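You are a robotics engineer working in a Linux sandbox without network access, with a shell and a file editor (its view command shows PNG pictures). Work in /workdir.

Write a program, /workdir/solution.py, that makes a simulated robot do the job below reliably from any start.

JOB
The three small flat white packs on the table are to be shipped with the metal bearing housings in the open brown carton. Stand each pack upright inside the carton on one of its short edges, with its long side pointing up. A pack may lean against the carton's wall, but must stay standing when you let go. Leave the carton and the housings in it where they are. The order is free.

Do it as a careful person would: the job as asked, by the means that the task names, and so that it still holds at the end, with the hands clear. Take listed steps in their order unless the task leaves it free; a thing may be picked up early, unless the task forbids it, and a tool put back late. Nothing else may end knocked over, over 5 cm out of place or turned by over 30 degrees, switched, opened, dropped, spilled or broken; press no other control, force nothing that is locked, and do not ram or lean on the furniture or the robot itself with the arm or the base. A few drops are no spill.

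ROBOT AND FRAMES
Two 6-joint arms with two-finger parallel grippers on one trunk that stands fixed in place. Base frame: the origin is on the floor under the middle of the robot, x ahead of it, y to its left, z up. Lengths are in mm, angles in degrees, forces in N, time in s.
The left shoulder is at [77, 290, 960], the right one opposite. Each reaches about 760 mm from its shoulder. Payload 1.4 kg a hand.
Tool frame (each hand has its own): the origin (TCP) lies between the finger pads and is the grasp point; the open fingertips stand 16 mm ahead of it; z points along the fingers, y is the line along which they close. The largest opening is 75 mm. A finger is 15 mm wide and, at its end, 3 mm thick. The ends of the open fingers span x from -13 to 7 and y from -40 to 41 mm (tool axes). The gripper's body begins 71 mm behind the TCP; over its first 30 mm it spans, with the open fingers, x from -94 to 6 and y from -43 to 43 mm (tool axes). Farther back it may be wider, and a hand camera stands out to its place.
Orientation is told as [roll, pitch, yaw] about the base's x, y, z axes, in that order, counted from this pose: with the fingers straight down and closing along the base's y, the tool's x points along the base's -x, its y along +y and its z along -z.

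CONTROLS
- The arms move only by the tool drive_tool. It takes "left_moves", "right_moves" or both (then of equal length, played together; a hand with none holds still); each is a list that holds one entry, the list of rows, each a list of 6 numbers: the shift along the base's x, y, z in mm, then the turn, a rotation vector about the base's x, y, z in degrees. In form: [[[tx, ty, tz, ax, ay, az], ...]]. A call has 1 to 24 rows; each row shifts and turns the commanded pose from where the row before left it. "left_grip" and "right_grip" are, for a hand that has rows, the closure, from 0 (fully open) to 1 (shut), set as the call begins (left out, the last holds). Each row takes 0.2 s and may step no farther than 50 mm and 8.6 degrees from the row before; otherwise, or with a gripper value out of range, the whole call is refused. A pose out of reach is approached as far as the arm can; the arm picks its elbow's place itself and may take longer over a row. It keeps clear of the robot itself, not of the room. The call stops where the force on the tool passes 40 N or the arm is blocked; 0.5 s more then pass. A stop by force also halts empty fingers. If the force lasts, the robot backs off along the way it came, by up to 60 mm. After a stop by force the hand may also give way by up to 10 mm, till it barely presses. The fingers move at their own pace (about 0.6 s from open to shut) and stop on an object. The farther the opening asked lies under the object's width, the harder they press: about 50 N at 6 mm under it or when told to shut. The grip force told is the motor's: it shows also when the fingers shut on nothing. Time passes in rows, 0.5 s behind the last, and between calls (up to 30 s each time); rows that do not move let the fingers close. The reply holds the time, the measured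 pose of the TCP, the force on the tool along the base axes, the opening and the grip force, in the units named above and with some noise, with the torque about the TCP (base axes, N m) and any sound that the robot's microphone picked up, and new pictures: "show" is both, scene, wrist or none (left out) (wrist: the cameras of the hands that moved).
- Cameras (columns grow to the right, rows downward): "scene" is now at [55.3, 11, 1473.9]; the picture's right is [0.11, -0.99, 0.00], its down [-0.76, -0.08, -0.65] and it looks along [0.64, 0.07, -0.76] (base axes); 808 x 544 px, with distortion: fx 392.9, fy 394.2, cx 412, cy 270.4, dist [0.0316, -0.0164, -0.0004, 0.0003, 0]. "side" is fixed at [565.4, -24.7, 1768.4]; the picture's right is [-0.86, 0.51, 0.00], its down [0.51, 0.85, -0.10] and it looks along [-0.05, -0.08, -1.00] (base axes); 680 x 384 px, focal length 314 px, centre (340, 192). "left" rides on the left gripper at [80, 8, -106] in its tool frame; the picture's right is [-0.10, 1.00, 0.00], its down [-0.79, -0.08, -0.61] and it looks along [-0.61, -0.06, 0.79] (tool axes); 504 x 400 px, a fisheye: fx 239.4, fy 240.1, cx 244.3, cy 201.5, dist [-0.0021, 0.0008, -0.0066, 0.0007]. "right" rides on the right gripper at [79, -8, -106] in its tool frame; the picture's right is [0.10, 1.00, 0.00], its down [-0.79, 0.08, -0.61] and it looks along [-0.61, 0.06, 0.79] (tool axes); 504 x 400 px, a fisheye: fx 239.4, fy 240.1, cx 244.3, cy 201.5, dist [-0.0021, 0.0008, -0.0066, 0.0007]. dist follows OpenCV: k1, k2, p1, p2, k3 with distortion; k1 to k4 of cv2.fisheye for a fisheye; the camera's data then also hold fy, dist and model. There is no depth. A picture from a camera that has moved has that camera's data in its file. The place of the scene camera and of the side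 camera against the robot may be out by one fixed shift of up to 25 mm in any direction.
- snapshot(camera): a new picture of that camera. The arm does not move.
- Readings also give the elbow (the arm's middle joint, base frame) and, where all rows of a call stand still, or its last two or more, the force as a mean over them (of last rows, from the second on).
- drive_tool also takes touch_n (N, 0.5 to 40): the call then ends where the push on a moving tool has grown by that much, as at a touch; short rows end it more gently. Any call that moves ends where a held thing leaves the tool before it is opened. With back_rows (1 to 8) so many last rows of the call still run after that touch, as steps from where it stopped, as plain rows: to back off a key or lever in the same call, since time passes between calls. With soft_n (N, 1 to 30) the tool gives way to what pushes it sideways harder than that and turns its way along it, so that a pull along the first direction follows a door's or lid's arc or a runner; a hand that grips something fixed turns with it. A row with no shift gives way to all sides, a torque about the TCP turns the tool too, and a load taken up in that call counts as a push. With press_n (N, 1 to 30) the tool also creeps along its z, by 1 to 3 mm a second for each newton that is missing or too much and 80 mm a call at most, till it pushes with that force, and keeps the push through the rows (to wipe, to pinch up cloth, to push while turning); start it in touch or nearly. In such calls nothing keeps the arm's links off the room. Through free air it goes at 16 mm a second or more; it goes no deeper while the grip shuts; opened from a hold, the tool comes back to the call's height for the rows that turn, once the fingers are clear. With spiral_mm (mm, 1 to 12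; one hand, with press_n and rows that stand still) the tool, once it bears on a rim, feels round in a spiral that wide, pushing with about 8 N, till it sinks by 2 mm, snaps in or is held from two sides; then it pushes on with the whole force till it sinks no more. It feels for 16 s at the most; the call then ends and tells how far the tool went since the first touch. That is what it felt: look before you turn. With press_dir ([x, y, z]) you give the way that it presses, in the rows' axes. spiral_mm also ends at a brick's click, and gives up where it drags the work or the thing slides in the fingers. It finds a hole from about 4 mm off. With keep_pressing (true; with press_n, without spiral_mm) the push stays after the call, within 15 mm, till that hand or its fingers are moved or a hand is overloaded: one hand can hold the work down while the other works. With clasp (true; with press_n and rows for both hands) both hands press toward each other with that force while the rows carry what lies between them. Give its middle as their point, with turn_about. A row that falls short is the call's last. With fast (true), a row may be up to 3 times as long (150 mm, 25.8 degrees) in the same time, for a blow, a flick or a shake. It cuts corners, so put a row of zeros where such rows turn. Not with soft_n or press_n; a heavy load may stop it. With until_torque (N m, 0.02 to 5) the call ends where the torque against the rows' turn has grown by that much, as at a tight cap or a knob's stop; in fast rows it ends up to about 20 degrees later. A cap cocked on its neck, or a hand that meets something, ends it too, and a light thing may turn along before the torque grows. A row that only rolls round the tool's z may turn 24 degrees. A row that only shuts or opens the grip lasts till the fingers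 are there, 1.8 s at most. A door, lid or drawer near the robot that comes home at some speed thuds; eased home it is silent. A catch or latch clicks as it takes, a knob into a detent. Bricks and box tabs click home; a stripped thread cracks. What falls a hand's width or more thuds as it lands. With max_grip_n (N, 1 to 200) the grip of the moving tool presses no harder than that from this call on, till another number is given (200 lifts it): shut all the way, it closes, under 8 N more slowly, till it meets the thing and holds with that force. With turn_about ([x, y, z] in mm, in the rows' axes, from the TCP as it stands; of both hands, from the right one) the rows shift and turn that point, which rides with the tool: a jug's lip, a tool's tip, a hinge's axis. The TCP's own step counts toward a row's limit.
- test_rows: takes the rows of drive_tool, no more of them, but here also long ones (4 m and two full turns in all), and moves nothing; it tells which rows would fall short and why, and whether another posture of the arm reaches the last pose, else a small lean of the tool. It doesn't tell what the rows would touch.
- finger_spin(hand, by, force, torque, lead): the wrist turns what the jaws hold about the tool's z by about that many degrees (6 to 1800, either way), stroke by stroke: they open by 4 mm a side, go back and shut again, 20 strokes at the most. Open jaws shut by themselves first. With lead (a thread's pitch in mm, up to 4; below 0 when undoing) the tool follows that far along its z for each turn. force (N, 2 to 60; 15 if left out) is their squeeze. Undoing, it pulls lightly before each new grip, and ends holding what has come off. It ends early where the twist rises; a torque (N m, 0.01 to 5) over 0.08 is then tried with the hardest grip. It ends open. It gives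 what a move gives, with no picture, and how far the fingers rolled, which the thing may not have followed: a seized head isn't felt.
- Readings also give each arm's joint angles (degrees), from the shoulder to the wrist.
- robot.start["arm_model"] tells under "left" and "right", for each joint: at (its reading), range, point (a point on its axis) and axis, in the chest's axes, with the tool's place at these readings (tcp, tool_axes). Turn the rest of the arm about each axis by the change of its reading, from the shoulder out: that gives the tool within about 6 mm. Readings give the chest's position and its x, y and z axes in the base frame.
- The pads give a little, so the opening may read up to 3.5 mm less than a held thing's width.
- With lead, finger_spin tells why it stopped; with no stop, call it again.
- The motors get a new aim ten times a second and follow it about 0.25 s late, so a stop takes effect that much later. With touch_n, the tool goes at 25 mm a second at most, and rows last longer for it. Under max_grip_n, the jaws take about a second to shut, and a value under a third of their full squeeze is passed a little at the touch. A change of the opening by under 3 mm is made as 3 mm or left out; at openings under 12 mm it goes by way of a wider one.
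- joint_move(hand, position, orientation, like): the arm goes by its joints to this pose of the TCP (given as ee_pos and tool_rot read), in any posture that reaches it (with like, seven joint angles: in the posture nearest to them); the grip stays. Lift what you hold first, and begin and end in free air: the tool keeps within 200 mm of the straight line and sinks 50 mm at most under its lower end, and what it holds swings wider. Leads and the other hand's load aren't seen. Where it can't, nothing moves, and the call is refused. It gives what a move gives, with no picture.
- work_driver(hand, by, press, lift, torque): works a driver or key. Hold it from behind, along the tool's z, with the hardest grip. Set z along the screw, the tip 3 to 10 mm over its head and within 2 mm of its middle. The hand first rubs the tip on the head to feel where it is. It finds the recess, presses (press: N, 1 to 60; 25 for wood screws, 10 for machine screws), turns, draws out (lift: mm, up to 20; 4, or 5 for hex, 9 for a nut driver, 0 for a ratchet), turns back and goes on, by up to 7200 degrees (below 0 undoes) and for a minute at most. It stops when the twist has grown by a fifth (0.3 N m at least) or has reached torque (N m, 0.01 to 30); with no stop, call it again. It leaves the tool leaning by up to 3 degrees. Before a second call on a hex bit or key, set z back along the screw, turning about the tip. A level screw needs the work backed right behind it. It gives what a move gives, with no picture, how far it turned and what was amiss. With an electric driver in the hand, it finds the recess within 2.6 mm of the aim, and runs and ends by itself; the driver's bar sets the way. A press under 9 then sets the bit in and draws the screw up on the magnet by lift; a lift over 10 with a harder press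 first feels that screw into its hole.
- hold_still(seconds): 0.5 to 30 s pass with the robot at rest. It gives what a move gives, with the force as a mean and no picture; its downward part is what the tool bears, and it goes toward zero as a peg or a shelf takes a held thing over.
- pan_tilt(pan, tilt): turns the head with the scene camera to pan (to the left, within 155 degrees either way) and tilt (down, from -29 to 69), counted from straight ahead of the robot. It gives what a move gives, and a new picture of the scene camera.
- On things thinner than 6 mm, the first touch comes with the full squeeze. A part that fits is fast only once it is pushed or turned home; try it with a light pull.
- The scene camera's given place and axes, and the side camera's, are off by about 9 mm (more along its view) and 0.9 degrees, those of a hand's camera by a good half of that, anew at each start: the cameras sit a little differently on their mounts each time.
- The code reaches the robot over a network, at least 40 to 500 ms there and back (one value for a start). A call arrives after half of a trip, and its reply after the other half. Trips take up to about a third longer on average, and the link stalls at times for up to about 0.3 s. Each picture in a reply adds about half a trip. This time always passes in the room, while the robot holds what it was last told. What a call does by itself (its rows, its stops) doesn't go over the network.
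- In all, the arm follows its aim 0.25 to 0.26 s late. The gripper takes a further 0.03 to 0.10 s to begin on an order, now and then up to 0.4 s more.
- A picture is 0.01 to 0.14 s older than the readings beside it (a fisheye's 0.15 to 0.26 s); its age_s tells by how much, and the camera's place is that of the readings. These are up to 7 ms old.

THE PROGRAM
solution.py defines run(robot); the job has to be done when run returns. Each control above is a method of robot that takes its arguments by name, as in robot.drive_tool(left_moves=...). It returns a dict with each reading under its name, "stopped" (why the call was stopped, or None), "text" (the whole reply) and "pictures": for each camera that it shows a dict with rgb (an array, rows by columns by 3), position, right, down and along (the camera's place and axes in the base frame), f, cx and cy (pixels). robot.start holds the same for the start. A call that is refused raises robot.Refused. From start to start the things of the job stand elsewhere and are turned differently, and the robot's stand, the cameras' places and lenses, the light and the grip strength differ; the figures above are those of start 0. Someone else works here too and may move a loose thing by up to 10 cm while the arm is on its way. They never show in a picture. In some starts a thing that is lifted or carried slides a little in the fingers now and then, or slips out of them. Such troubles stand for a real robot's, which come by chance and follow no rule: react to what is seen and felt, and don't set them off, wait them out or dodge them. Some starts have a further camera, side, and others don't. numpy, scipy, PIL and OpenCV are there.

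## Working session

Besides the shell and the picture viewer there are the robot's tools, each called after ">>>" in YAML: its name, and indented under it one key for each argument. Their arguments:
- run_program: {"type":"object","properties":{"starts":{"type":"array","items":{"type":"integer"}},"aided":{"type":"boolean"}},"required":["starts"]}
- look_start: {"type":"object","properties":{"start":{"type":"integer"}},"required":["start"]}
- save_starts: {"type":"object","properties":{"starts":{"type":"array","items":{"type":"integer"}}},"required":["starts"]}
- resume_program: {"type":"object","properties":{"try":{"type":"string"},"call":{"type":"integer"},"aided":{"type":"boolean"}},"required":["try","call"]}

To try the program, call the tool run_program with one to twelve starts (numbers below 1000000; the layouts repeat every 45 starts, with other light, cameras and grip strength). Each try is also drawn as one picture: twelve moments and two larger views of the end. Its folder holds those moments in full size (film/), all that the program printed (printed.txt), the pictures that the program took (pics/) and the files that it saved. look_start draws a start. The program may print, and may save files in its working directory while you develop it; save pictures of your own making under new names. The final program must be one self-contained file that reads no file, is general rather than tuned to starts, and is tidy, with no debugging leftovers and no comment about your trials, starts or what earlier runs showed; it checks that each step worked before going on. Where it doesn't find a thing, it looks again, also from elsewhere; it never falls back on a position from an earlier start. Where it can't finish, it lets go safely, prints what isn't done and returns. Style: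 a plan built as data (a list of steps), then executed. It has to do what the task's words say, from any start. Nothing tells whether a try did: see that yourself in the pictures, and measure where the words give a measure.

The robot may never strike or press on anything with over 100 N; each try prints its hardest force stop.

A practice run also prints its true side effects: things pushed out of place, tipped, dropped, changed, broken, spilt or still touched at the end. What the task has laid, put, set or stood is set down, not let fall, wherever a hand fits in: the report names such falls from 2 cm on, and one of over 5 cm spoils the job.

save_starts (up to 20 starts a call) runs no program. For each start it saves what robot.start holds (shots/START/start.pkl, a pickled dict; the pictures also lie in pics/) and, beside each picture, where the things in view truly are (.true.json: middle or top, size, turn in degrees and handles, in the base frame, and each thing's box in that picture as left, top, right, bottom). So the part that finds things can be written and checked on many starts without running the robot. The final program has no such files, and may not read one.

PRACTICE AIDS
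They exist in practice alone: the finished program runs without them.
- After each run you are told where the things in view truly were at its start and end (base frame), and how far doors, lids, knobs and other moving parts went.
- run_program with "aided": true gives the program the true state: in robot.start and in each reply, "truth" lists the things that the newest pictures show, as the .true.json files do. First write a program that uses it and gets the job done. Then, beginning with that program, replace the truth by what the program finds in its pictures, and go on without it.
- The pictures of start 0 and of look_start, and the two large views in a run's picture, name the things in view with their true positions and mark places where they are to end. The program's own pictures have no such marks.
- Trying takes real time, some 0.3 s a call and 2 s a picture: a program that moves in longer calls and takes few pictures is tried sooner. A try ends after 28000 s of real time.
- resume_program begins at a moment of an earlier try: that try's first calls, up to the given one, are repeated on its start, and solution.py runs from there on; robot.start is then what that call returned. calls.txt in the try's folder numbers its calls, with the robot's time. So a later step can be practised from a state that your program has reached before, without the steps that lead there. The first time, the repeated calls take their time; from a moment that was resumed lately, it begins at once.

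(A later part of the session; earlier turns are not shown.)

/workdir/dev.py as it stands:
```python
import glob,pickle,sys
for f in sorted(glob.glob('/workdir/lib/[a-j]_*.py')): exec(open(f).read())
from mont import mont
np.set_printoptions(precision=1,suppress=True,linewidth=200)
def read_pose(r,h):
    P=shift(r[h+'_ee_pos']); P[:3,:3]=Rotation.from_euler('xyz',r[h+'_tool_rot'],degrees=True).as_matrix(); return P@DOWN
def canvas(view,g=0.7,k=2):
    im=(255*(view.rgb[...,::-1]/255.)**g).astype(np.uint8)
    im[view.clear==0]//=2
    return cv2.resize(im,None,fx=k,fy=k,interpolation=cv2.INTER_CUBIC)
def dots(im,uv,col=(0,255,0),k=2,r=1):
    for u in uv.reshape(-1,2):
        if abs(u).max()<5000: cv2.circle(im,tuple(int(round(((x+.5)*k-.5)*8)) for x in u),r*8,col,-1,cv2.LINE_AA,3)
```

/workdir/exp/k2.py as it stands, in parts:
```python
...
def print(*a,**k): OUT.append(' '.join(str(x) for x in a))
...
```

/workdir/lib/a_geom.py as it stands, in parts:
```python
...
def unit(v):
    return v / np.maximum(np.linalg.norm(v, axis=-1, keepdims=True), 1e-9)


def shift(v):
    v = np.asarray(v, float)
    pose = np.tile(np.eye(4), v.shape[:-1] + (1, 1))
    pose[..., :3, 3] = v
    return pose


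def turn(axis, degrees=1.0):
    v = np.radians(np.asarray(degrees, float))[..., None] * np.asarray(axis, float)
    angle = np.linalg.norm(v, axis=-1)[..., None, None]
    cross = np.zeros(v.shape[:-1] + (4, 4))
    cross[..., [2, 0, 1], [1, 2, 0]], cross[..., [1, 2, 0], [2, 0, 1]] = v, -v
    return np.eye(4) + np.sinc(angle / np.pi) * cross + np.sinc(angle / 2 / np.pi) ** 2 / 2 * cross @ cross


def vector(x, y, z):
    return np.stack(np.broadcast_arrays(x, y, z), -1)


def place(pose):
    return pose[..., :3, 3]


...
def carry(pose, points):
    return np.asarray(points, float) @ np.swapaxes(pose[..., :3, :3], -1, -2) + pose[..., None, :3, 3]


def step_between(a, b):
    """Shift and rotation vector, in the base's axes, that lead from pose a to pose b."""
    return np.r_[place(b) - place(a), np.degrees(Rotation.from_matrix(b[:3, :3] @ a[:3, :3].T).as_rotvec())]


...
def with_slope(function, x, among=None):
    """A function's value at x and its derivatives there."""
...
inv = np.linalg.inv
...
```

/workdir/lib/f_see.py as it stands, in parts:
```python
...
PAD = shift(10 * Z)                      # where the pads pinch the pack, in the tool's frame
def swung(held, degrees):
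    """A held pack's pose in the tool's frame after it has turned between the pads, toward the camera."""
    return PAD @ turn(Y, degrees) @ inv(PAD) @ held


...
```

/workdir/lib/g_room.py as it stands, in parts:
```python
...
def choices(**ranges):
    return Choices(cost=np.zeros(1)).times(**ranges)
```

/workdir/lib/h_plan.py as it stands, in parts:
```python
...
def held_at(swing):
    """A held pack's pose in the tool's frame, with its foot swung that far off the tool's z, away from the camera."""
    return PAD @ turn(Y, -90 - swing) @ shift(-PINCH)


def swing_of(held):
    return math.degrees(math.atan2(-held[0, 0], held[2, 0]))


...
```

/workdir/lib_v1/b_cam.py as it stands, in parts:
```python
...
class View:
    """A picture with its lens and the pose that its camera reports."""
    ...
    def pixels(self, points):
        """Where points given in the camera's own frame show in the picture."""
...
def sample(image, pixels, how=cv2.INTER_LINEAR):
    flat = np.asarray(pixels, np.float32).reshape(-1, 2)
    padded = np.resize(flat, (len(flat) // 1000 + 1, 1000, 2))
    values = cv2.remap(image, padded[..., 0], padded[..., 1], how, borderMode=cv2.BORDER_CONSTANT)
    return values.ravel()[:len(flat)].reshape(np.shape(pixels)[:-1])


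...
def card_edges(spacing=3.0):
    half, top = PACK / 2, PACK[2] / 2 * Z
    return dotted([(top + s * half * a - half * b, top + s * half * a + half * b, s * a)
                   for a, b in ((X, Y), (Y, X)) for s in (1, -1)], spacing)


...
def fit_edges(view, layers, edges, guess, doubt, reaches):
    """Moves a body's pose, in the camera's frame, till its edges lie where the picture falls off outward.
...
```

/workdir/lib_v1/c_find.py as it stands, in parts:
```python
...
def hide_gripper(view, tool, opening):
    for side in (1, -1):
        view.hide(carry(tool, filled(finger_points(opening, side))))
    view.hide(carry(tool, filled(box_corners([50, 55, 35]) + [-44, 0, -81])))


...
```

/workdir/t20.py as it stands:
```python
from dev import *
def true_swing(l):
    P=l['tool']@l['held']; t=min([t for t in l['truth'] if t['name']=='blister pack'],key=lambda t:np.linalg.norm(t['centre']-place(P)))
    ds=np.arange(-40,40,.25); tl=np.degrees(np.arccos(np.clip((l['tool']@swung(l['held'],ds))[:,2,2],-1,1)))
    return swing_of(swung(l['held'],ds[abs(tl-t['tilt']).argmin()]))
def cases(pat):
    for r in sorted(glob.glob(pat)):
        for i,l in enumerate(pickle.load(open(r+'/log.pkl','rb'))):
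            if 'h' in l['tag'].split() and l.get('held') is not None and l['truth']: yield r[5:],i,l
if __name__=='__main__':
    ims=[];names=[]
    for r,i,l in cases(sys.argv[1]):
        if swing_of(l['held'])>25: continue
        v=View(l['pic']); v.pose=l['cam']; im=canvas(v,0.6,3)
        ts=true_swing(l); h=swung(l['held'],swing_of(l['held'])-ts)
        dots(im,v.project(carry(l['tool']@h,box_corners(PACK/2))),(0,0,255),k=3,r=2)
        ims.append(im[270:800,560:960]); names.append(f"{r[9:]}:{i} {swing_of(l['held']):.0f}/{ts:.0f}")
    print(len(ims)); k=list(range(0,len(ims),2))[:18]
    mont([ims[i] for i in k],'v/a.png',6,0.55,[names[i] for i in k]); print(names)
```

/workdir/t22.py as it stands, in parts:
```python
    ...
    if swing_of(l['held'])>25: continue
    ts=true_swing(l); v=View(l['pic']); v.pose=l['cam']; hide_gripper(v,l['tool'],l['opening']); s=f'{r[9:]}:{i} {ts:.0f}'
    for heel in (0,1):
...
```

```bash
cd /workdir && cat > t23.py <<'E'
from t20 import *
import time
BUSH=np.array([13.5,0,-2])
def bush_score(view,poses):
    soft=cv2.GaussianBlur(view.rgb,(0,0),0.7); yel=np.log(soft[...,:2].mean(2)+8)-np.log(soft[...,2]+8)
    x,y=np.mgrid[-31:32:2,-12:13:4].reshape(2,-1)
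    want=np.clip(1.15-np.hypot((abs(x)-13.5)/10,y/7.8),0,0.3); want=unit(want-want.mean())
    got=sample(yel,view.pixels(carry(poses,vector(x,y,-2))))
    return unit(got-got.mean(-1,keepdims=True))@want
def edge_score(view,poses):
    lw=np.log(view.white+10); p,_,o=card_edges(5.0)
    a,b=[view.pixels(carry(poses,p+k*o)) for k in (-1.5,1.5)]
    d=(sample(lw,a)-sample(lw,b))*sample(view.clear,b,cv2.INTER_NEAREST)
    d=np.where(o[:,0]<0,abs(d),d)
    return np.clip(d/0.25,-1,1).mean(-1)
def search(mount,view,held,w):
    o=choices(swing=np.arange(-34,35,2),along=np.arange(-6,11,1.5),across=np.arange(-7.5,5,1.5))
    H=swung(held,o.swing)@shift(vector(o.along,0,o.across)); P=inv(mount)@H
    b,e=bush_score(view,P),edge_score(view,P)
    return [H[(b+k*e-(o.swing/200)**2-(o.along/60)**2-(o.across/60)**2).argmax()] for k in w],b,e
def refine(mount,view,held):
    def seen(x): return inv(mount) @ shift(x[:3]) @ turn(x[3:] * [1, 0, 1]) @ swung(held, x[4])
    guess = seen(np.zeros(6))
    slope = with_slope(lambda x: step_between(guess, seen(x)), np.zeros(6))[1]
    doubt = slope @ np.diag(np.square([2.5, 1.5, 2.5, 1.5, 2.5, 1.5])) @ slope.T
    fit = fit_edges(view, view.card_layers, card_edges(), guess, doubt, (4, 3, 3))
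    return mount @ fit.pose, fit.share
if __name__=='__main__':
  for r,i,l in cases(sys.argv[1]):
    if swing_of(l['held'])>25: continue
    ts=true_swing(l); v=View(l['pic']); v.pose=l['cam']; hide_gripper(v,l['tool'],l['opening']); s=f'{r[9:]}:{i} {ts:.0f}'
    t=time.time(); Hs,b,e=search(l['mount'],v,held_at(-13),(0,0.3,0.7))
    for H in Hs: s+=f' | {swing_of(H)-ts:5.1f} {place(inv(H)@PAD)[::2]}'
    H,sh=refine(l['mount'],v,Hs[1])
    print(s,f'|| {swing_of(H)-ts:5.1f} {place(inv(H)@PAD)[::2]} {sh:.2f} b {b.max():.2f} e {e.max():.2f}')
  print(time.time()-t)
E
python t23.py 'runs/019*'
```

```text
17:14 -8 |   4.6 [-29.    7.5] |   0.6 [-30.5   6. ] |   0.6 [-29.    7.5] ||   0.4 [-28.9   8. ] 0.88 b 0.86 e 0.79
17:15 -7 |   3.8 [-29.    7.5] |  -0.2 [-30.5   6. ] |  -0.2 [-29.    7.5] ||  -0.1 [-28.5   8.5] 0.91 b 0.86 e 0.79
17:16 -12 |   7.0 [-29.   9.] |   5.0 [-30.5   7.5] |  -1.0 [-35.   3.] ||   0.6 [-29.    8.9] 0.90 b 0.84 e 0.79
17:17 -11 |   1.6 [-30.5  10.5] |  -0.4 [-32.   9.] |  -0.4 [-32.   9.] ||   0.1 [-33.3   9.1] 0.92 b 0.85 e 0.83
17:20 -11 |   5.8 [-32.   10.5] |  -0.2 [-33.5   7.5] |  -0.2 [-33.5   7.5] ||   0.2 [-33.1   9.2] 0.92 b 0.85 e 0.83
17:21 -17 |   8.2 [-32.   10.5] |   0.2 [-36.5   6. ] |   0.2 [-36.5   6. ] ||  -0.1 [-34.3   8. ] 0.89 b 0.82 e 0.83
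17:22 -18 |   1.2 [-33.5   9. ] |   1.2 [-33.5   9. ] |   1.2 [-33.5   9. ] ||   1.2 [-33.8   8.9] 0.88 b 0.81 e 0.83
17:32 -8 |   3.3 [-27.5   6. ] |  -0.7 [-29.    4.5] |  -0.7 [-29.    4.5] ||  -0.6 [-27.2   6.2] 0.88 b 0.82 e 0.75
17:33 -6 |  -2.8 [-27.5   7.5] |  -0.8 [-30.5   6. ] |  -0.8 [-30.5   6. ] ||  -0.5 [-30.3   6.5] 0.92 b 0.84 e 0.76
17:40 -11 |   5.7 [-27.5   6. ] |  -0.3 [-29.    4.5] |  -0.3 [-30.5   3. ] ||  -0.1 [-28.4   4.8] 0.68 b 0.81 e 0.65
17:41 -10 |  -0.7 [-29.    4.5] |   1.3 [-24.5   9. ] |   1.3 [-24.5   9. ] ||   1.8 [-22.9  10.7] 0.64 b 0.84 e 0.72
2:15 -11 |   0.4 [-20.    1.5] |   0.4 [-20.    1.5] |  -5.6 [-20.    1.5] ||  -1.0 [-18.4   2.1] 0.57 b 0.77 e 0.73
2:16 -12 |   3.1 [-20.    1.5] |  -0.9 [-20.   0.] |  -0.9 [-20.   0.] ||  -1.0 [-19.6  -0.1] 0.73 b 0.75 e 0.57
2:23 -12 |   0.8 [-21.5   6. ] |   0.8 [-20.    7.5] |   0.8 [-20.    7.5] ||   1.6 [-19.3   9. ] 0.85 b 0.82 e 0.83
2:24 -12 |   0.8 [-21.5   6. ] |   0.8 [-20.    7.5] |   0.8 [-20.    7.5] ||   1.0 [-18.6   8.7] 0.79 b 0.81 e 0.83
2:46 -11 |   6.4 [-24.5   4.5] |   0.4 [-27.5   1.5] |   0.4 [-27.5   1.5] ||   0.1 [-25.7   3.7] 0.73 b 0.81 e 0.75
2:47 -12 |   7.4 [-24.5   4.5] |   1.4 [-27.5   1.5] |   1.4 [-27.5   1.5] ||   1.4 [-25.8   3.8] 0.75 b 0.82 e 0.74
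24:15 -5 |   4.4 [-27.5   4.5] |   4.4 [-27.5   4.5] |   0.4 [-27.5   4.5] ||   0.4 [-25.5   6.2] 0.87 b 0.86 e 0.75
24:16 -5 |   3.6 [-26.   6.] |   3.6 [-20.   9.] |   3.6 [-20.   9.] ||   1.6 [-19.3  11.1] 0.42 b 0.86 e 0.48
24:17 -11 |   5.9 [-26.   6.] |   3.9 [-26.   6.] |  -0.1 [-29.   3.] ||   1.3 [-23.1   8.9] 0.89 b 0.86 e 0.58
24:18 -11 |   6.1 [-26.   6.] |   0.1 [-30.5   1.5] |   0.1 [-30.5   1.5] ||  -0.2 [-29.6   2.7] 0.64 b 0.84 e 0.75
24:25 -9 |   2.4 [-26.   0.] |  -1.6 [-21.5   3. ] |  -1.6 [-21.5   3. ] ||  -1.1 [-20.7   4.3] 0.69 b 0.78 e 0.78
24:26 -10 |  -2.8 [-23.    1.5] |  -0.8 [-21.5   3. ] |  -0.8 [-21.5   3. ] ||  -0.3 [-20.3   4.5] 0.80 b 0.78 e 0.60
24:33 -11 |   5.7 [-29.   9.] |  -0.3 [-32.   6.] |  -0.3 [-32.   6.] ||   0.3 [-30.5   8.1] 0.71 b 0.85 e 0.81
24:34 -11 |   6.1 [-29.   9.] |   0.1 [-32.   6.] |   0.1 [-32.   6.] ||   0.9 [-30.7   8.2] 0.67 b 0.85 e 0.81
24:38 -12 |   3.2 [-30.5   7.5] |   5.2 [-26.   10.5] |   5.2 [-26.   10.5] ||   4.6 [-26.2  10.5] 0.62 b 0.85 e 0.46
24:39 -23 |  28.4 [-27.5  10.5] |   0.4 [-32.   6.] |   0.4 [-32.    7.5] ||   0.1 [-30.5   8.1] 0.81 b 0.87 e 0.59
24:40 -22 |   3.4 [-36.5  10.5] |   1.4 [-35.   10.5] |   1.4 [-36.5  10.5] ||   2.0 [-35.6  12.2] 0.94 b 0.81 e 0.86
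9:22 -10 |   6.5 [-27.5   7.5] |   0.5 [-29.   6.] |  -1.5 [-30.5   4.5] ||   0.0 [-27.7   7.6] 0.67 b 0.85 e 0.79
9:23 -10 |   4.9 [-26.   9.] |   0.9 [-26.   9.] |  -1.1 [-30.5   4.5] ||   1.4 [-25.   10.3] 0.77 b 0.79 e 0.79
9:33 -13 |  -0.4 [-26.   10.5] |  -0.4 [-27.5   9. ] |  -0.4 [-27.5   9. ] ||  -0.7 [-26.9   9.2] 0.78 b 0.80 e 0.81
9:34 -13 |   3.5 [-29.   10.5] |   3.5 [-30.5   9. ] |   3.5 [-30.5   9. ] ||  -0.6 [-29.   10.2] 0.87 b 0.81 e 0.83
9:41 -9 |   5.6 [-26.    4.5] |  -0.4 [-26.    4.5] |  -0.4 [-26.    4.5] ||  -0.1 [-25.6   5. ] 0.61 b 0.79 e 0.74
9:42 -9 |   6.0 [-27.5   3. ] |  -0.0 [-29.    1.5] |  -0.0 [-29.    1.5] ||   0.3 [-28.1   3.1] 0.65 b 0.83 e 0.75
0.10895633697509766
```

```bash
cd /workdir && grep -E 'stand the pack|lower|check|trouble|housings|TEXT' -A0 runs/019_start24/log.txt | cut -c1-170; grep -E '^\s+\[(3[3-9]|4[0-2])\]' runs/019_start24/log.txt | cut -c1-170; grep -E 'stand the pack|housings|TEXT' runs/019_start9/log.txt runs/019_start2/log.txt | cut -c1-200; grep -B6 'not see the pack' runs/019_start2/log.txt | cut -c1-170
```

```text
  housings [(-70, -28), (-66, 27), (-3, 27), (5, -31), (65, -31), (65, 29)]
--
  housings [(-72, -25), (-66, 28), (-6, 30), (3, -28), (65, -28), (65, 32)]
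--
trouble: the left hand does not see the carton where it was
--
#63 t95.5 stand the pack in the carton left cost=3.5 wall=3.0 along=30.0 tip=18.0 lean=0.0 sway=11.0 drop=0.0 arch=0.0 slope=1.0 inward=28.0 hand=left
--
    lower #67 n0 off [ 1.1 -1.1  0.6] F [-0.2 -0.6  2.3] w 49.8
--
    lower #71 n2 off [-1.5  0.7 -1.8] F [-1.8  1.1 -1.5] w 49.8
    lower #72 n0 off [-0.9  0.2  0.9] F [-4.7  3.3  1. ] w 49.8
    lower #74 n1 off [ 0.4  0.3 -0.1] F [-3.5  3.5  0.3] w 49.8
    lower #77 n2 off [ 3.4 -1.2  8.6] F [ 0.9 -0.8  5.7] w 49.8
#79 t119.2 check that the pack stands left
--
#111 t163.5 stand the pack in the carton right cost=0.5 wall=1.0 along=48.0 tip=0.0 lean=0.0 sway=11.0 drop=0.0 arch=10.0 slope=0.0 inward=28.0 hand=right
--
    lower #114 n0 off [ 0.4  0.2 -1.9] F [-0.6 -0.1  0.8] w 49.8
--
    lower #118 n2 off [ 0.6 -0.2  2.4] F [-1.9 -1.1 -0.9] w 49.8
    lower #119 n0 off [0.7 0.8 0.5] F [-3.4 -2.7  0.5] w 49.8
    lower #120 n0 off [ 0.8  0.3 -1.1] F [-2.8 -3.2 -0.6] w 49.8
    lower #123 n2 off [ 0.8 -0.2  4.7] F [3.4 2.1 6.3] w 49.8
#125 t181.7 check that the pack stands right
--
#155 t224.1 stand the pack in the carton left cost=0.9 wall=3.0 along=-36.0 tip=6.0 lean=0.0 sway=11.0 drop=0.0 arch=10.0 slope=0.0 inward=28.0 hand=left
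--
    lower #161 n3 off [ 0.2 -5.6 12.7] F [-6.   2.2  4.7] w 50.2
--
    lower #165 n2 off [  4.6 -14.6  24.6] F [-2.2 -3.2  8.9] w 50.8
trouble: the left hand cannot get the pack down to the carton's floor
--
#184 t264.2 stand the pack in the carton left cost=2.5 wall=3.0 along=-36.0 tip=6.0 lean=8.0 sway=11.0 drop=0.0 arch=10.0 slope=0.0 inward=28.0 hand=left
--
    lower #188 n0 off [ 0.3 -0.7  1.1] F [-0.9 -0.2  1.6] w 49.5
--
    lower #190 n0 off [-0.3 -0.2 -1.3] F [-0.5 -0.3  0.8] w 49.5
    lower #191 n0 off [-0.9 -0.  -0.2] F [-4.5  2.7 -0.3] w 49.5
    lower #193 n1 off [-0.4 -0.1 -0.1] F [-5.5  4.5 -0.8] w 49.5
    lower #196 n2 off [ 4.  -2.8  5.1] F [-2.8  1.9  4.7] w 49.8
#198 t285.6 check that the pack stands left
  [33] carton 0.86  [507.6 -61.  -29. ] swing -9.4 pinch [-28.1  -0.1  10.5] est(c) [-81.3 101.4 162.2] true-est [-0.9 -3.5 -3.2] tilt 87 (was -13; 0.88:-10 0.90:-9 0.83:
  [34] carton 0.73  [508.  -61.9 -29. ] swing -8.9 pinch [-27.1  -0.   11.8] est(c) [-50.2  27.2 164.7] true-est [ 1.7 -5.2 -6.7] tilt 100 (was -9; 0.92:-9 0.90:-9 0.90:-
  [35] carton 0.87  [508.  -61.8 -29. ] swing -8.9 pinch [-27.1  -0.   11.8] est(c) [-39.   47.4 103.2] true-est [ 3.7 -4.5 -4.2] tilt 102
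  [36] carton 0.94 (110,) [507.2 -61.  -28.5] swing -8.9 pinch [-27.1  -0.   11.8] est(c) [-31.5  53.8 262.1] true-est [ 4.3 -2.6  3.9] tilt 70
  [37] carton 0.88 (25,) [507.1 -62.8 -28.8] swing -8.9 pinch [-27.1  -0.   11.8] est(c) [-48.5  -8.  266.4] true-est [ 3.6 -7.2 -2.4] tilt 100
  [38] carton 0.92  [507.7 -64.2 -28.9] swing -6.9 pinch [-25.8   0.9  10.9] est(c) [-166.5   27.7  119.4] true-est [ 6.2 -0.1 -5.4] tilt 72 (was -9; 0.57:-14 0.64:-7 0.5
  [39] carton 0.89  [507.6 -63.4 -28.8] swing -21.7 pinch [-28.2   0.1  11.6] est(c) [-143.2   45.7  154.2] true-est [ 5.4 -0.5 -2.2] tilt 92 (was -21; 0.87:-22 0.63:-14 
  [40] carton 0.86  [508.  -63.6 -28.8] swing -20.2 pinch [-34.8   0.1  13. ] est(c) [-46.8  27.4 157.9] true-est [ 1.9 -6.  -5.9] tilt 103 (was -22; 0.93:-20 0.93:-20 0.
  [41] carton 0.88  [508.1 -63.5 -28.7] swing -20.2 pinch [-34.8   0.1  13. ] est(c) [-41.5  49.9  90.7] true-est [ 1.7 -4.7 -5.7] tilt 104
  [42] carton 0.93  [508.4 -63.5 -28.8] est(c) [-36.  57.  38.] true-est [-10.4  -5.1   1. ] tilt 105
runs/019_start9/log.txt:  housings [(-66, -28), (-60, 32), (0, 32), (12, -27), (71, -25), (76, 30)]
runs/019_start9/log.txt:  housings [(-67, -32), (-66, 28), (-5, 30), (2, -28), (66, -27), (70, 27)]
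runs/019_start9/log.txt:#65 t105.1 stand the pack in the carton left cost=0.5 wall=1.0 along=48.0 tip=0.0 lean=0.0 sway=11.0 drop=0.0 arch=10.0 slope=0.0 inward=28.0 hand=left
runs/019_start9/log.txt:#119 t187.8 stand the pack in the carton right cost=1.1 wall=1.0 along=-18.0 tip=6.0 lean=4.0 sway=11.0 drop=0.0 arch=10.0 slope=1.0 inward=28.0 hand=right
runs/019_start9/log.txt:#170 t256.3 stand the pack in the carton left cost=2.9 wall=0.0 along=24.0 tip=6.0 lean=0.0 sway=11.0 drop=0.0 arch=10.0 slope=0.0 inward=28.0 hand=left
runs/019_start2/log.txt:  housings [(-66, -33), (-65, 27), (-2, 26), (4, -31), (65, -30), (70, 23)]
runs/019_start2/log.txt:  housings [(-66, -31), (-65, 29), (-4, 30), (3, -28), (66, -27), (69, 27)]
runs/019_start2/log.txt:#56 t106.1 stand the pack in the carton right cost=3.7 wall=0.0 along=18.0 tip=6.0 lean=4.0 sway=11.0 drop=0.0 arch=0.0 slope=0.0 inward=28.0 hand=right
runs/019_start2/log.txt:#109 t191.0 stand the pack in the carton right cost=1.9 wall=1.0 along=-66.0 tip=-6.0 lean=4.0 sway=11.0 drop=0.0 arch=10.0 slope=0.5 inward=28.0 hand=right
runs/019_start2/log.txt:#203 t350.0 stand the pack in the carton left cost=0.9 wall=3.0 along=-30.0 tip=6.0 lean=4.0 sway=11.0 drop=0.0 arch=10.0 slope=0.0 inward=28.0 hand=left
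   plan_grip cost=2.3 end=0.0 tilt=32.0 lean=0.0
    travel #147 n0 off [ 0.3 -1.1  5. ] F [-5.4  3.8 -1.7] w 75.0
  [29] pack 1.00 [621.2 151.2  38.2] est(c) [ 48.1 253.6   8. ] true-est [5.4 2.4 0. ] tilt 0
   plan_grip cost=2.3 end=0.0 tilt=32.0 lean=0.0
  [30] pack 1.00 [621.1 152.3  38.3] est(c) [ 47.8 254.6   8. ] true-est [5.7 1.4 0. ] tilt 0
  [31] pack 0.00 [621.1 152.3  38.3] est(c) [ 47.8 254.6   8. ] true-est [5.7 1.4 0. ] tilt 0
trouble: the left hand does not see the pack where it was
```

```bash
cd /workdir && ls && wc -l lib/* && cat mk.sh && cat lib/a_geom.py lib/b_cam.py
```

```text
dev.py
exp
feas.py
g1.py
g2.py
g3.py
gam.py
kin0.py
layouts.py
lib
lib_v1
mk.sh
mont.py
pics
runs
shots
showlog.py
sl.py
solution.py
src
start0
summ.py
summ.txt
summ2.py
t1.py
t10.py
t11.py
t12.py
t13.py
t14.py
t15.py
t16.py
t17.py
t18.py
t19.py
t2.py
t20.py
t21.py
t22.py
t23.py
t3.py
t4.py
t4b.py
t5.py
t6.py
t7.py
t8.py
t9.py
t_card.py
t_ik.py
v
  141 lib/a_geom.py
  141 lib/b_cam.py
  179 lib/c_find.py
   54 lib/d_belief.py
  175 lib/e_arm.py
   88 lib/f_see.py
   83 lib/g_room.py
  284 lib/h_plan.py
  306 lib/i_job.py
   94 lib/j_run.py
 1545 total
#!/bin/bash
cd /workdir; if [ "$1" = final ]; then cat lib/[a-j]_*.py > solution.py; else cat lib/[a-j]_*.py exp/k2.py > solution.py; fi; python -c "import ast;ast.parse(open('solution.py').read())"; wc -l solution.py
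import collections
import contextlib
import functools
import itertools
import math
import types

import cv2
import numpy as np
from scipy.spatial.transform import Rotation

# ----------------------------------------------------------------------------- the things (mm)

TABLE = 750.0                            # height of the table top
PACK = np.array([70.0, 50.0, 16.0])      # a white card on top of a clear blister
CARTON = np.array([224.0, 144.0, 112.0])
RIM = TABLE + CARTON[2]
FLOOR = TABLE + 3.0                      # the carton's floor
WALL = 3.0
HOUSING = np.array([50.0, 40.0, 20.0])
PLATE = 11.0                             # height of a housing's base plate over the table

# ----------------------------------------------------------------------------- poses (4 x 4)

X, Y, Z = np.eye(3)


def unit(v):
    return v / np.maximum(np.linalg.norm(v, axis=-1, keepdims=True), 1e-9)


def shift(v):
    v = np.asarray(v, float)
    pose = np.tile(np.eye(4), v.shape[:-1] + (1, 1))
    pose[..., :3, 3] = v
    return pose


def turn(axis, degrees=1.0):
    v = np.radians(np.asarray(degrees, float))[..., None] * np.asarray(axis, float)
    angle = np.linalg.norm(v, axis=-1)[..., None, None]
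    cross = np.zeros(v.shape[:-1] + (4, 4))
    cross[..., [2, 0, 1], [1, 2, 0]], cross[..., [1, 2, 0], [2, 0, 1]] = v, -v
    return np.eye(4) + np.sinc(angle / np.pi) * cross + np.sinc(angle / 2 / np.pi) ** 2 / 2 * cross @ cross


def vector(x, y, z):
    return np.stack(np.broadcast_arrays(x, y, z), -1)


def place(pose):
    return pose[..., :3, 3]


def distance(a, b):
    return np.linalg.norm(place(a) - place(b), axis=-1)


def heading(pose):
    return math.degrees(math.atan2(pose[1, 0], pose[0, 0]))


def carry(pose, points):
    return np.asarray(points, float) @ np.swapaxes(pose[..., :3, :3], -1, -2) + pose[..., None, :3, 3]


def step_between(a, b):
    """Shift and rotation vector, in the base's axes, that lead from pose a to pose b."""
    return np.r_[place(b) - place(a), np.degrees(Rotation.from_matrix(b[:3, :3] @ a[:3, :3].T).as_rotvec())]


def stepped(pose, step):
    out = turn(step[3:]) @ pose
    out[:3, 3] = place(pose) + step[:3]
    return out


def with_slope(function, x, among=None):
    """A function's value at x and its derivatives there."""
    value = function(x)
    slope = np.zeros((len(value), len(x)))
    for i in range(len(x)) if among is None else among:
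        slope[:, i] = (function(x + 0.02 * (np.arange(len(x)) == i)) - value) / 0.02
    return value, slope


def on_table(x, y, yaw, height=0.0):
    return shift(vector(x, y, TABLE + height)) @ turn(Z, yaw)


inv = np.linalg.inv
DOWN = turn(Y, 180)

# ----------------------------------------------------------------------------- the arms' reach

SIDE = {"left": 1.0, "right": -1.0}
OTHER = {"left": "right", "right": "left"}
UPPER_ARM, FOREARM, FOREARM_BEND = 264.0, math.hypot(245.0, 60.0), math.degrees(math.atan2(60.0, 245.0))
LIMITS = np.array([[-148, -88, 29, -88, 2, -118], [173, 118, 175, 88, 178, 118]])


def shoulder(hand):
    return np.array([60.0, 300.0 * SIDE[hand], 960.0])


def joints(hand, pose):
    """The six joint angles for tool poses; for a pose that is too far, those of the stretched arm."""
    x, z = pose[..., :3, 0], pose[..., :3, 2]
    wrist = place(pose) - 166.3 * z - 44.0 * x - shoulder(hand)
    swing = np.arctan2(wrist[..., 1], wrist[..., 0])
    c, s = np.cos(swing), np.sin(swing)
    lean = np.arcsin(np.clip(z[..., 1] * c - z[..., 0] * s, -1, 1))
    pitch = np.arctan2(z[..., 0] * c + z[..., 1] * s, -z[..., 2])
    x_out, x_side = x[..., 0] * c + x[..., 1] * s, x[..., 1] * c - x[..., 0] * s
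    roll = np.arctan2((x_out * np.sin(pitch) - x[..., 2] * np.cos(pitch)) * np.sin(lean) - x_side * np.cos(lean),
                      -x_out * np.cos(pitch) - x[..., 2] * np.sin(pitch))
    out = np.hypot(wrist[..., 0], wrist[..., 1]) - 20.0 - 74.0 * np.sin(pitch)
    up = wrist[..., 2] + 74.0 * np.cos(pitch)
    span = np.hypot(out, up)
    bend = np.arccos(np.clip((span ** 2 - UPPER_ARM ** 2 - FOREARM ** 2) / (2 * UPPER_ARM * FOREARM), -1, 1))
    q2 = np.degrees(np.arctan2(out, up) - np.arctan2(FOREARM * np.sin(bend), UPPER_ARM + FOREARM * np.cos(bend)))
    q3 = np.degrees(bend) + FOREARM_BEND
    swing, lean, pitch, roll = np.degrees([swing, lean, pitch, roll])
    side = SIDE[hand]
    return np.stack([-side * swing, q2, q3, 180.0 - pitch - q2 - q3, 90 + side * lean, side * roll], -1)


def bearing(hand, pose):
    """The direction in which a place lies from the shoulder."""
    way = place(pose) - shoulder(hand)
    return np.degrees(np.arctan2(way[..., 1], way[..., 0]))


def tool_pose(hand, q):
    """The tool's pose for joint angles."""
    q1, q2, q3, q4, q5, q6 = np.moveaxis(np.asarray(q, float), -1, 0)
    side = SIDE[hand]
    return (shift(shoulder(hand)) @ turn(Z, -side * q1) @ shift(20 * X) @ turn(Y, q2) @ shift(UPPER_ARM * Z)
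            @ turn(Y, q3) @ shift([-60, 0, 245]) @ turn(Y, q4) @ shift(74 * Z) @ turn(X, side * (90 - q5))
            @ turn(Z, -side * q6) @ shift([44, 0, 166.3]))


# ----------------------------------------------------------------------------- pictures

EDGE_NOISE = 1.5                         # pixels; neighbouring dots of an edge err together


class View:
    """A picture with its lens and the pose that its camera reports."""

    def __init__(self, picture):
        self.rgb = picture["rgb"].astype(np.float32)
        u, _, vt = np.linalg.svd(np.column_stack([picture["right"], picture["down"], picture["along"]]))
        self.pose = shift(picture["position"])
        self.pose[:3, :3] = u @ vt
        self.focal = np.array([picture["f"], picture.get("fy", picture["f"])], float)
        self.centre = np.array([picture["cx"], picture["cy"]], float)
        self.dist = np.array(picture.get("dist", np.zeros(5)), float)
        self.fisheye = picture.get("model") == "fisheye"
        self.clear = np.ones(self.rgb.shape[:2], np.uint8)
        if self.fisheye:
            rows, columns = np.indices(self.clear.shape)
            self.clear[np.hypot(columns - self.centre[0], rows - self.centre[1]) > 1.03 * self.focal[0]] = 0
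        self.clear[:2], self.clear[-2:], self.clear[:, :2], self.clear[:, -2:] = 0, 0, 0, 0
        soft = cv2.GaussianBlur(self.rgb, (0, 0), 0.7)
        self.white = soft.min(2)
        self.brown = 25 * (np.log(soft[..., 0] + 8) - 1.3 * np.log(soft[..., 2] + 8))
        self.card_layers = (self.white ** 3 / 255 ** 2, self.white)
        self.carton_layers = (self.brown, 0.25 * soft[..., 0] - soft[..., 2])

    def pixels(self, points):
        """Where points given in the camera's own frame show in the picture."""
        k, flat, depth = self.dist, points[..., :2], points[..., 2:]
        if self.fisheye:
            r = np.linalg.norm(flat, axis=-1, keepdims=True) + 1e-9
            t = np.arctan2(r, depth)
            return flat / r * t * np.polyval([k[3], k[2], k[1], k[0], 1], t * t) * self.focal + self.centre
        x, y = np.moveaxis(np.clip(flat / np.maximum(depth, 1.0), -2, 2), -1, 0)
        r2 = x * x + y * y
        gain = np.polyval([k[4], k[1], k[0], 1], r2)
        return np.stack([x * gain + 2 * k[2] * x * y + k[3] * (r2 + 2 * x * x),
                         y * gain + 2 * k[3] * x * y + k[2] * (r2 + 2 * y * y)], -1) * self.focal + self.centre

    def project(self, points):
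        return self.pixels((np.asarray(points, float) - place(self.pose)) @ self.pose[:3, :3])

    def rays(self, pixels):
        """Unit directions, in the base's axes, in which pixels look."""
        want = (np.asarray(pixels, float) - self.centre) / self.focal
        m = want.copy()
        for _ in range(6):
            r = np.linalg.norm(m, axis=-1, keepdims=True) + 1e-9
            v = np.concatenate([m * np.sin(r) / r, np.cos(r)] if self.fisheye else [m, np.ones_like(r)], -1)
            m += want - (self.pixels(100 * v) - self.centre) / self.focal
        return unit(v) @ self.pose[:3, :3].T

    def on_level(self, pixels, height):
        v = self.rays(pixels)
        return place(self.pose) + v * ((height - self.pose[2, 3]) / np.minimum(v[..., 2:], -1e-3))

    def hide(self, points, margin=4):
        """Takes what a convex body covers out of the usable part of the picture."""
        hull = cv2.convexHull(np.round(self.project(points)).astype(np.int32))
        cv2.fillConvexPoly(self.clear, hull, 0)
        cv2.polylines(self.clear, [hull], True, 0, 2 * margin + 1)


def sample(image, pixels, how=cv2.INTER_LINEAR):
    flat = np.asarray(pixels, np.float32).reshape(-1, 2)
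    padded = np.resize(flat, (len(flat) // 1000 + 1, 1000, 2))
    values = cv2.remap(image, padded[..., 0], padded[..., 1], how, borderMode=cv2.BORDER_CONSTANT)
    return values.ravel()[:len(flat)].reshape(np.shape(pixels)[:-1])


def dotted(lines, spacing, inset=2.0):
    """Points along lines, each with the line's direction and the way out of the body that it bounds."""
    dots = []
    for a, b, outward in lines:
        length = np.linalg.norm(b - a)
        dots += [(a + (b - a) * s / length, (b - a) / length, outward)
                 for s in np.linspace(inset, length - inset, max(2, int(length / spacing)))]
    return np.moveaxis(np.array(dots), 1, 0)


def card_edges(spacing=3.0):
    half, top = PACK / 2, PACK[2] / 2 * Z
    return dotted([(top + s * half * a - half * b, top + s * half * a + half * b, s * a)
                   for a, b in ((X, Y), (Y, X)) for s in (1, -1)], spacing)


def box_outline(half, eye, spacing):
    """The edges that bound a box about the origin as it is seen from the eye."""
    lines = []
    for (a, b, c), s, t in itertools.product(((X, Y, Z), (Y, Z, X), (Z, X, Y)), (1, -1), (1, -1)):
        sees_a, sees_b = s * eye @ a > half @ a, t * eye @ b > half @ b
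        if sees_a != sees_b:
            middle = half * (s * a + t * b)
            lines.append((middle - half * c, middle + half * c, t * b if sees_a else s * a))
    return dotted(lines, spacing)


Fit = collections.namedtuple("Fit", "pose miss share")


def fit_edges(view, layers, edges, guess, doubt, reaches):
    """Moves a body's pose, in the camera's frame, till its edges lie where the picture falls off outward.

    The first of `layers` picks the edge and the second places it. `doubt` is the covariance of the
    step from `guess` to the true pose. The result holds the pose, a function that weighs any pose
    against the edges found, and the share of the outline that fits."""
    points, along, outward = edges
    dots, firmness, step = np.arange(len(points)), inv(doubt), np.zeros(6)
    for far in reaches:
        pose = stepped(guess, step)
        at = view.pixels(carry(pose, points))
        tangent = unit(view.pixels(carry(pose, points + along)) - at)
        normal = tangent[:, ::-1] * [1, -1]
        normal *= np.sign(((view.pixels(carry(pose, points + outward)) - at) * normal).sum(1))[:, None]
        offsets = np.arange(-far - 1, far + 1.01, 0.5)
        line = at[:, None] + offsets[:, None] * normal[:, None]
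        profiles = [sum(sample(layer, line + k * tangent[:, None]) for k in (-1, 0, 1)) / 3 for layer in layers]
        merit, fall = [profile[:, :-2] - profile[:, 2:] for profile in profiles]
        usable = sample(view.clear, line, cv2.INTER_NEAREST) > 0
        i = (merit * usable[:, :-2] * usable[:, 2:])[:, 1:-1].argmax(1) + 1
        for way in (1, 1, 1, -1, -1):
            i = np.clip(i + way * (fall[dots, i + way] > fall[dots, i]), 1, fall.shape[1] - 2)
        before, peak, after = fall[dots, i - 1], fall[dots, i], fall[dots, i + 1]
        found = offsets[i + 1] + np.clip((before - after) / np.minimum(before - 2 * peak + after, -1e-3), -2, 2) / 4
        visible = usable[:, len(offsets) // 2]
        good = visible & usable[dots, i] & usable[dots, i + 2] & (peak > 2.0)

        def miss(pose):
            return ((view.pixels(carry(pose, points)) - at) * normal).sum(1) - found

        for _ in range(4):
            r, slope = with_slope(lambda s: miss(stepped(guess, s)), step)
            weight = good / (1 + (r / max(0.6, far / 5)) ** 2) / EDGE_NOISE ** 2
            step = step - np.linalg.solve(slope.T * weight @ slope + firmness, slope.T * weight @ r + firmness @ step)
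    pose = stepped(guess, step)
    fits = good & (abs(miss(pose)) < 1.3)
    return Fit(pose, lambda pose: miss(pose) * fits / EDGE_NOISE, fits.sum() / max(visible.sum(), 0.3 * len(dots)))
```

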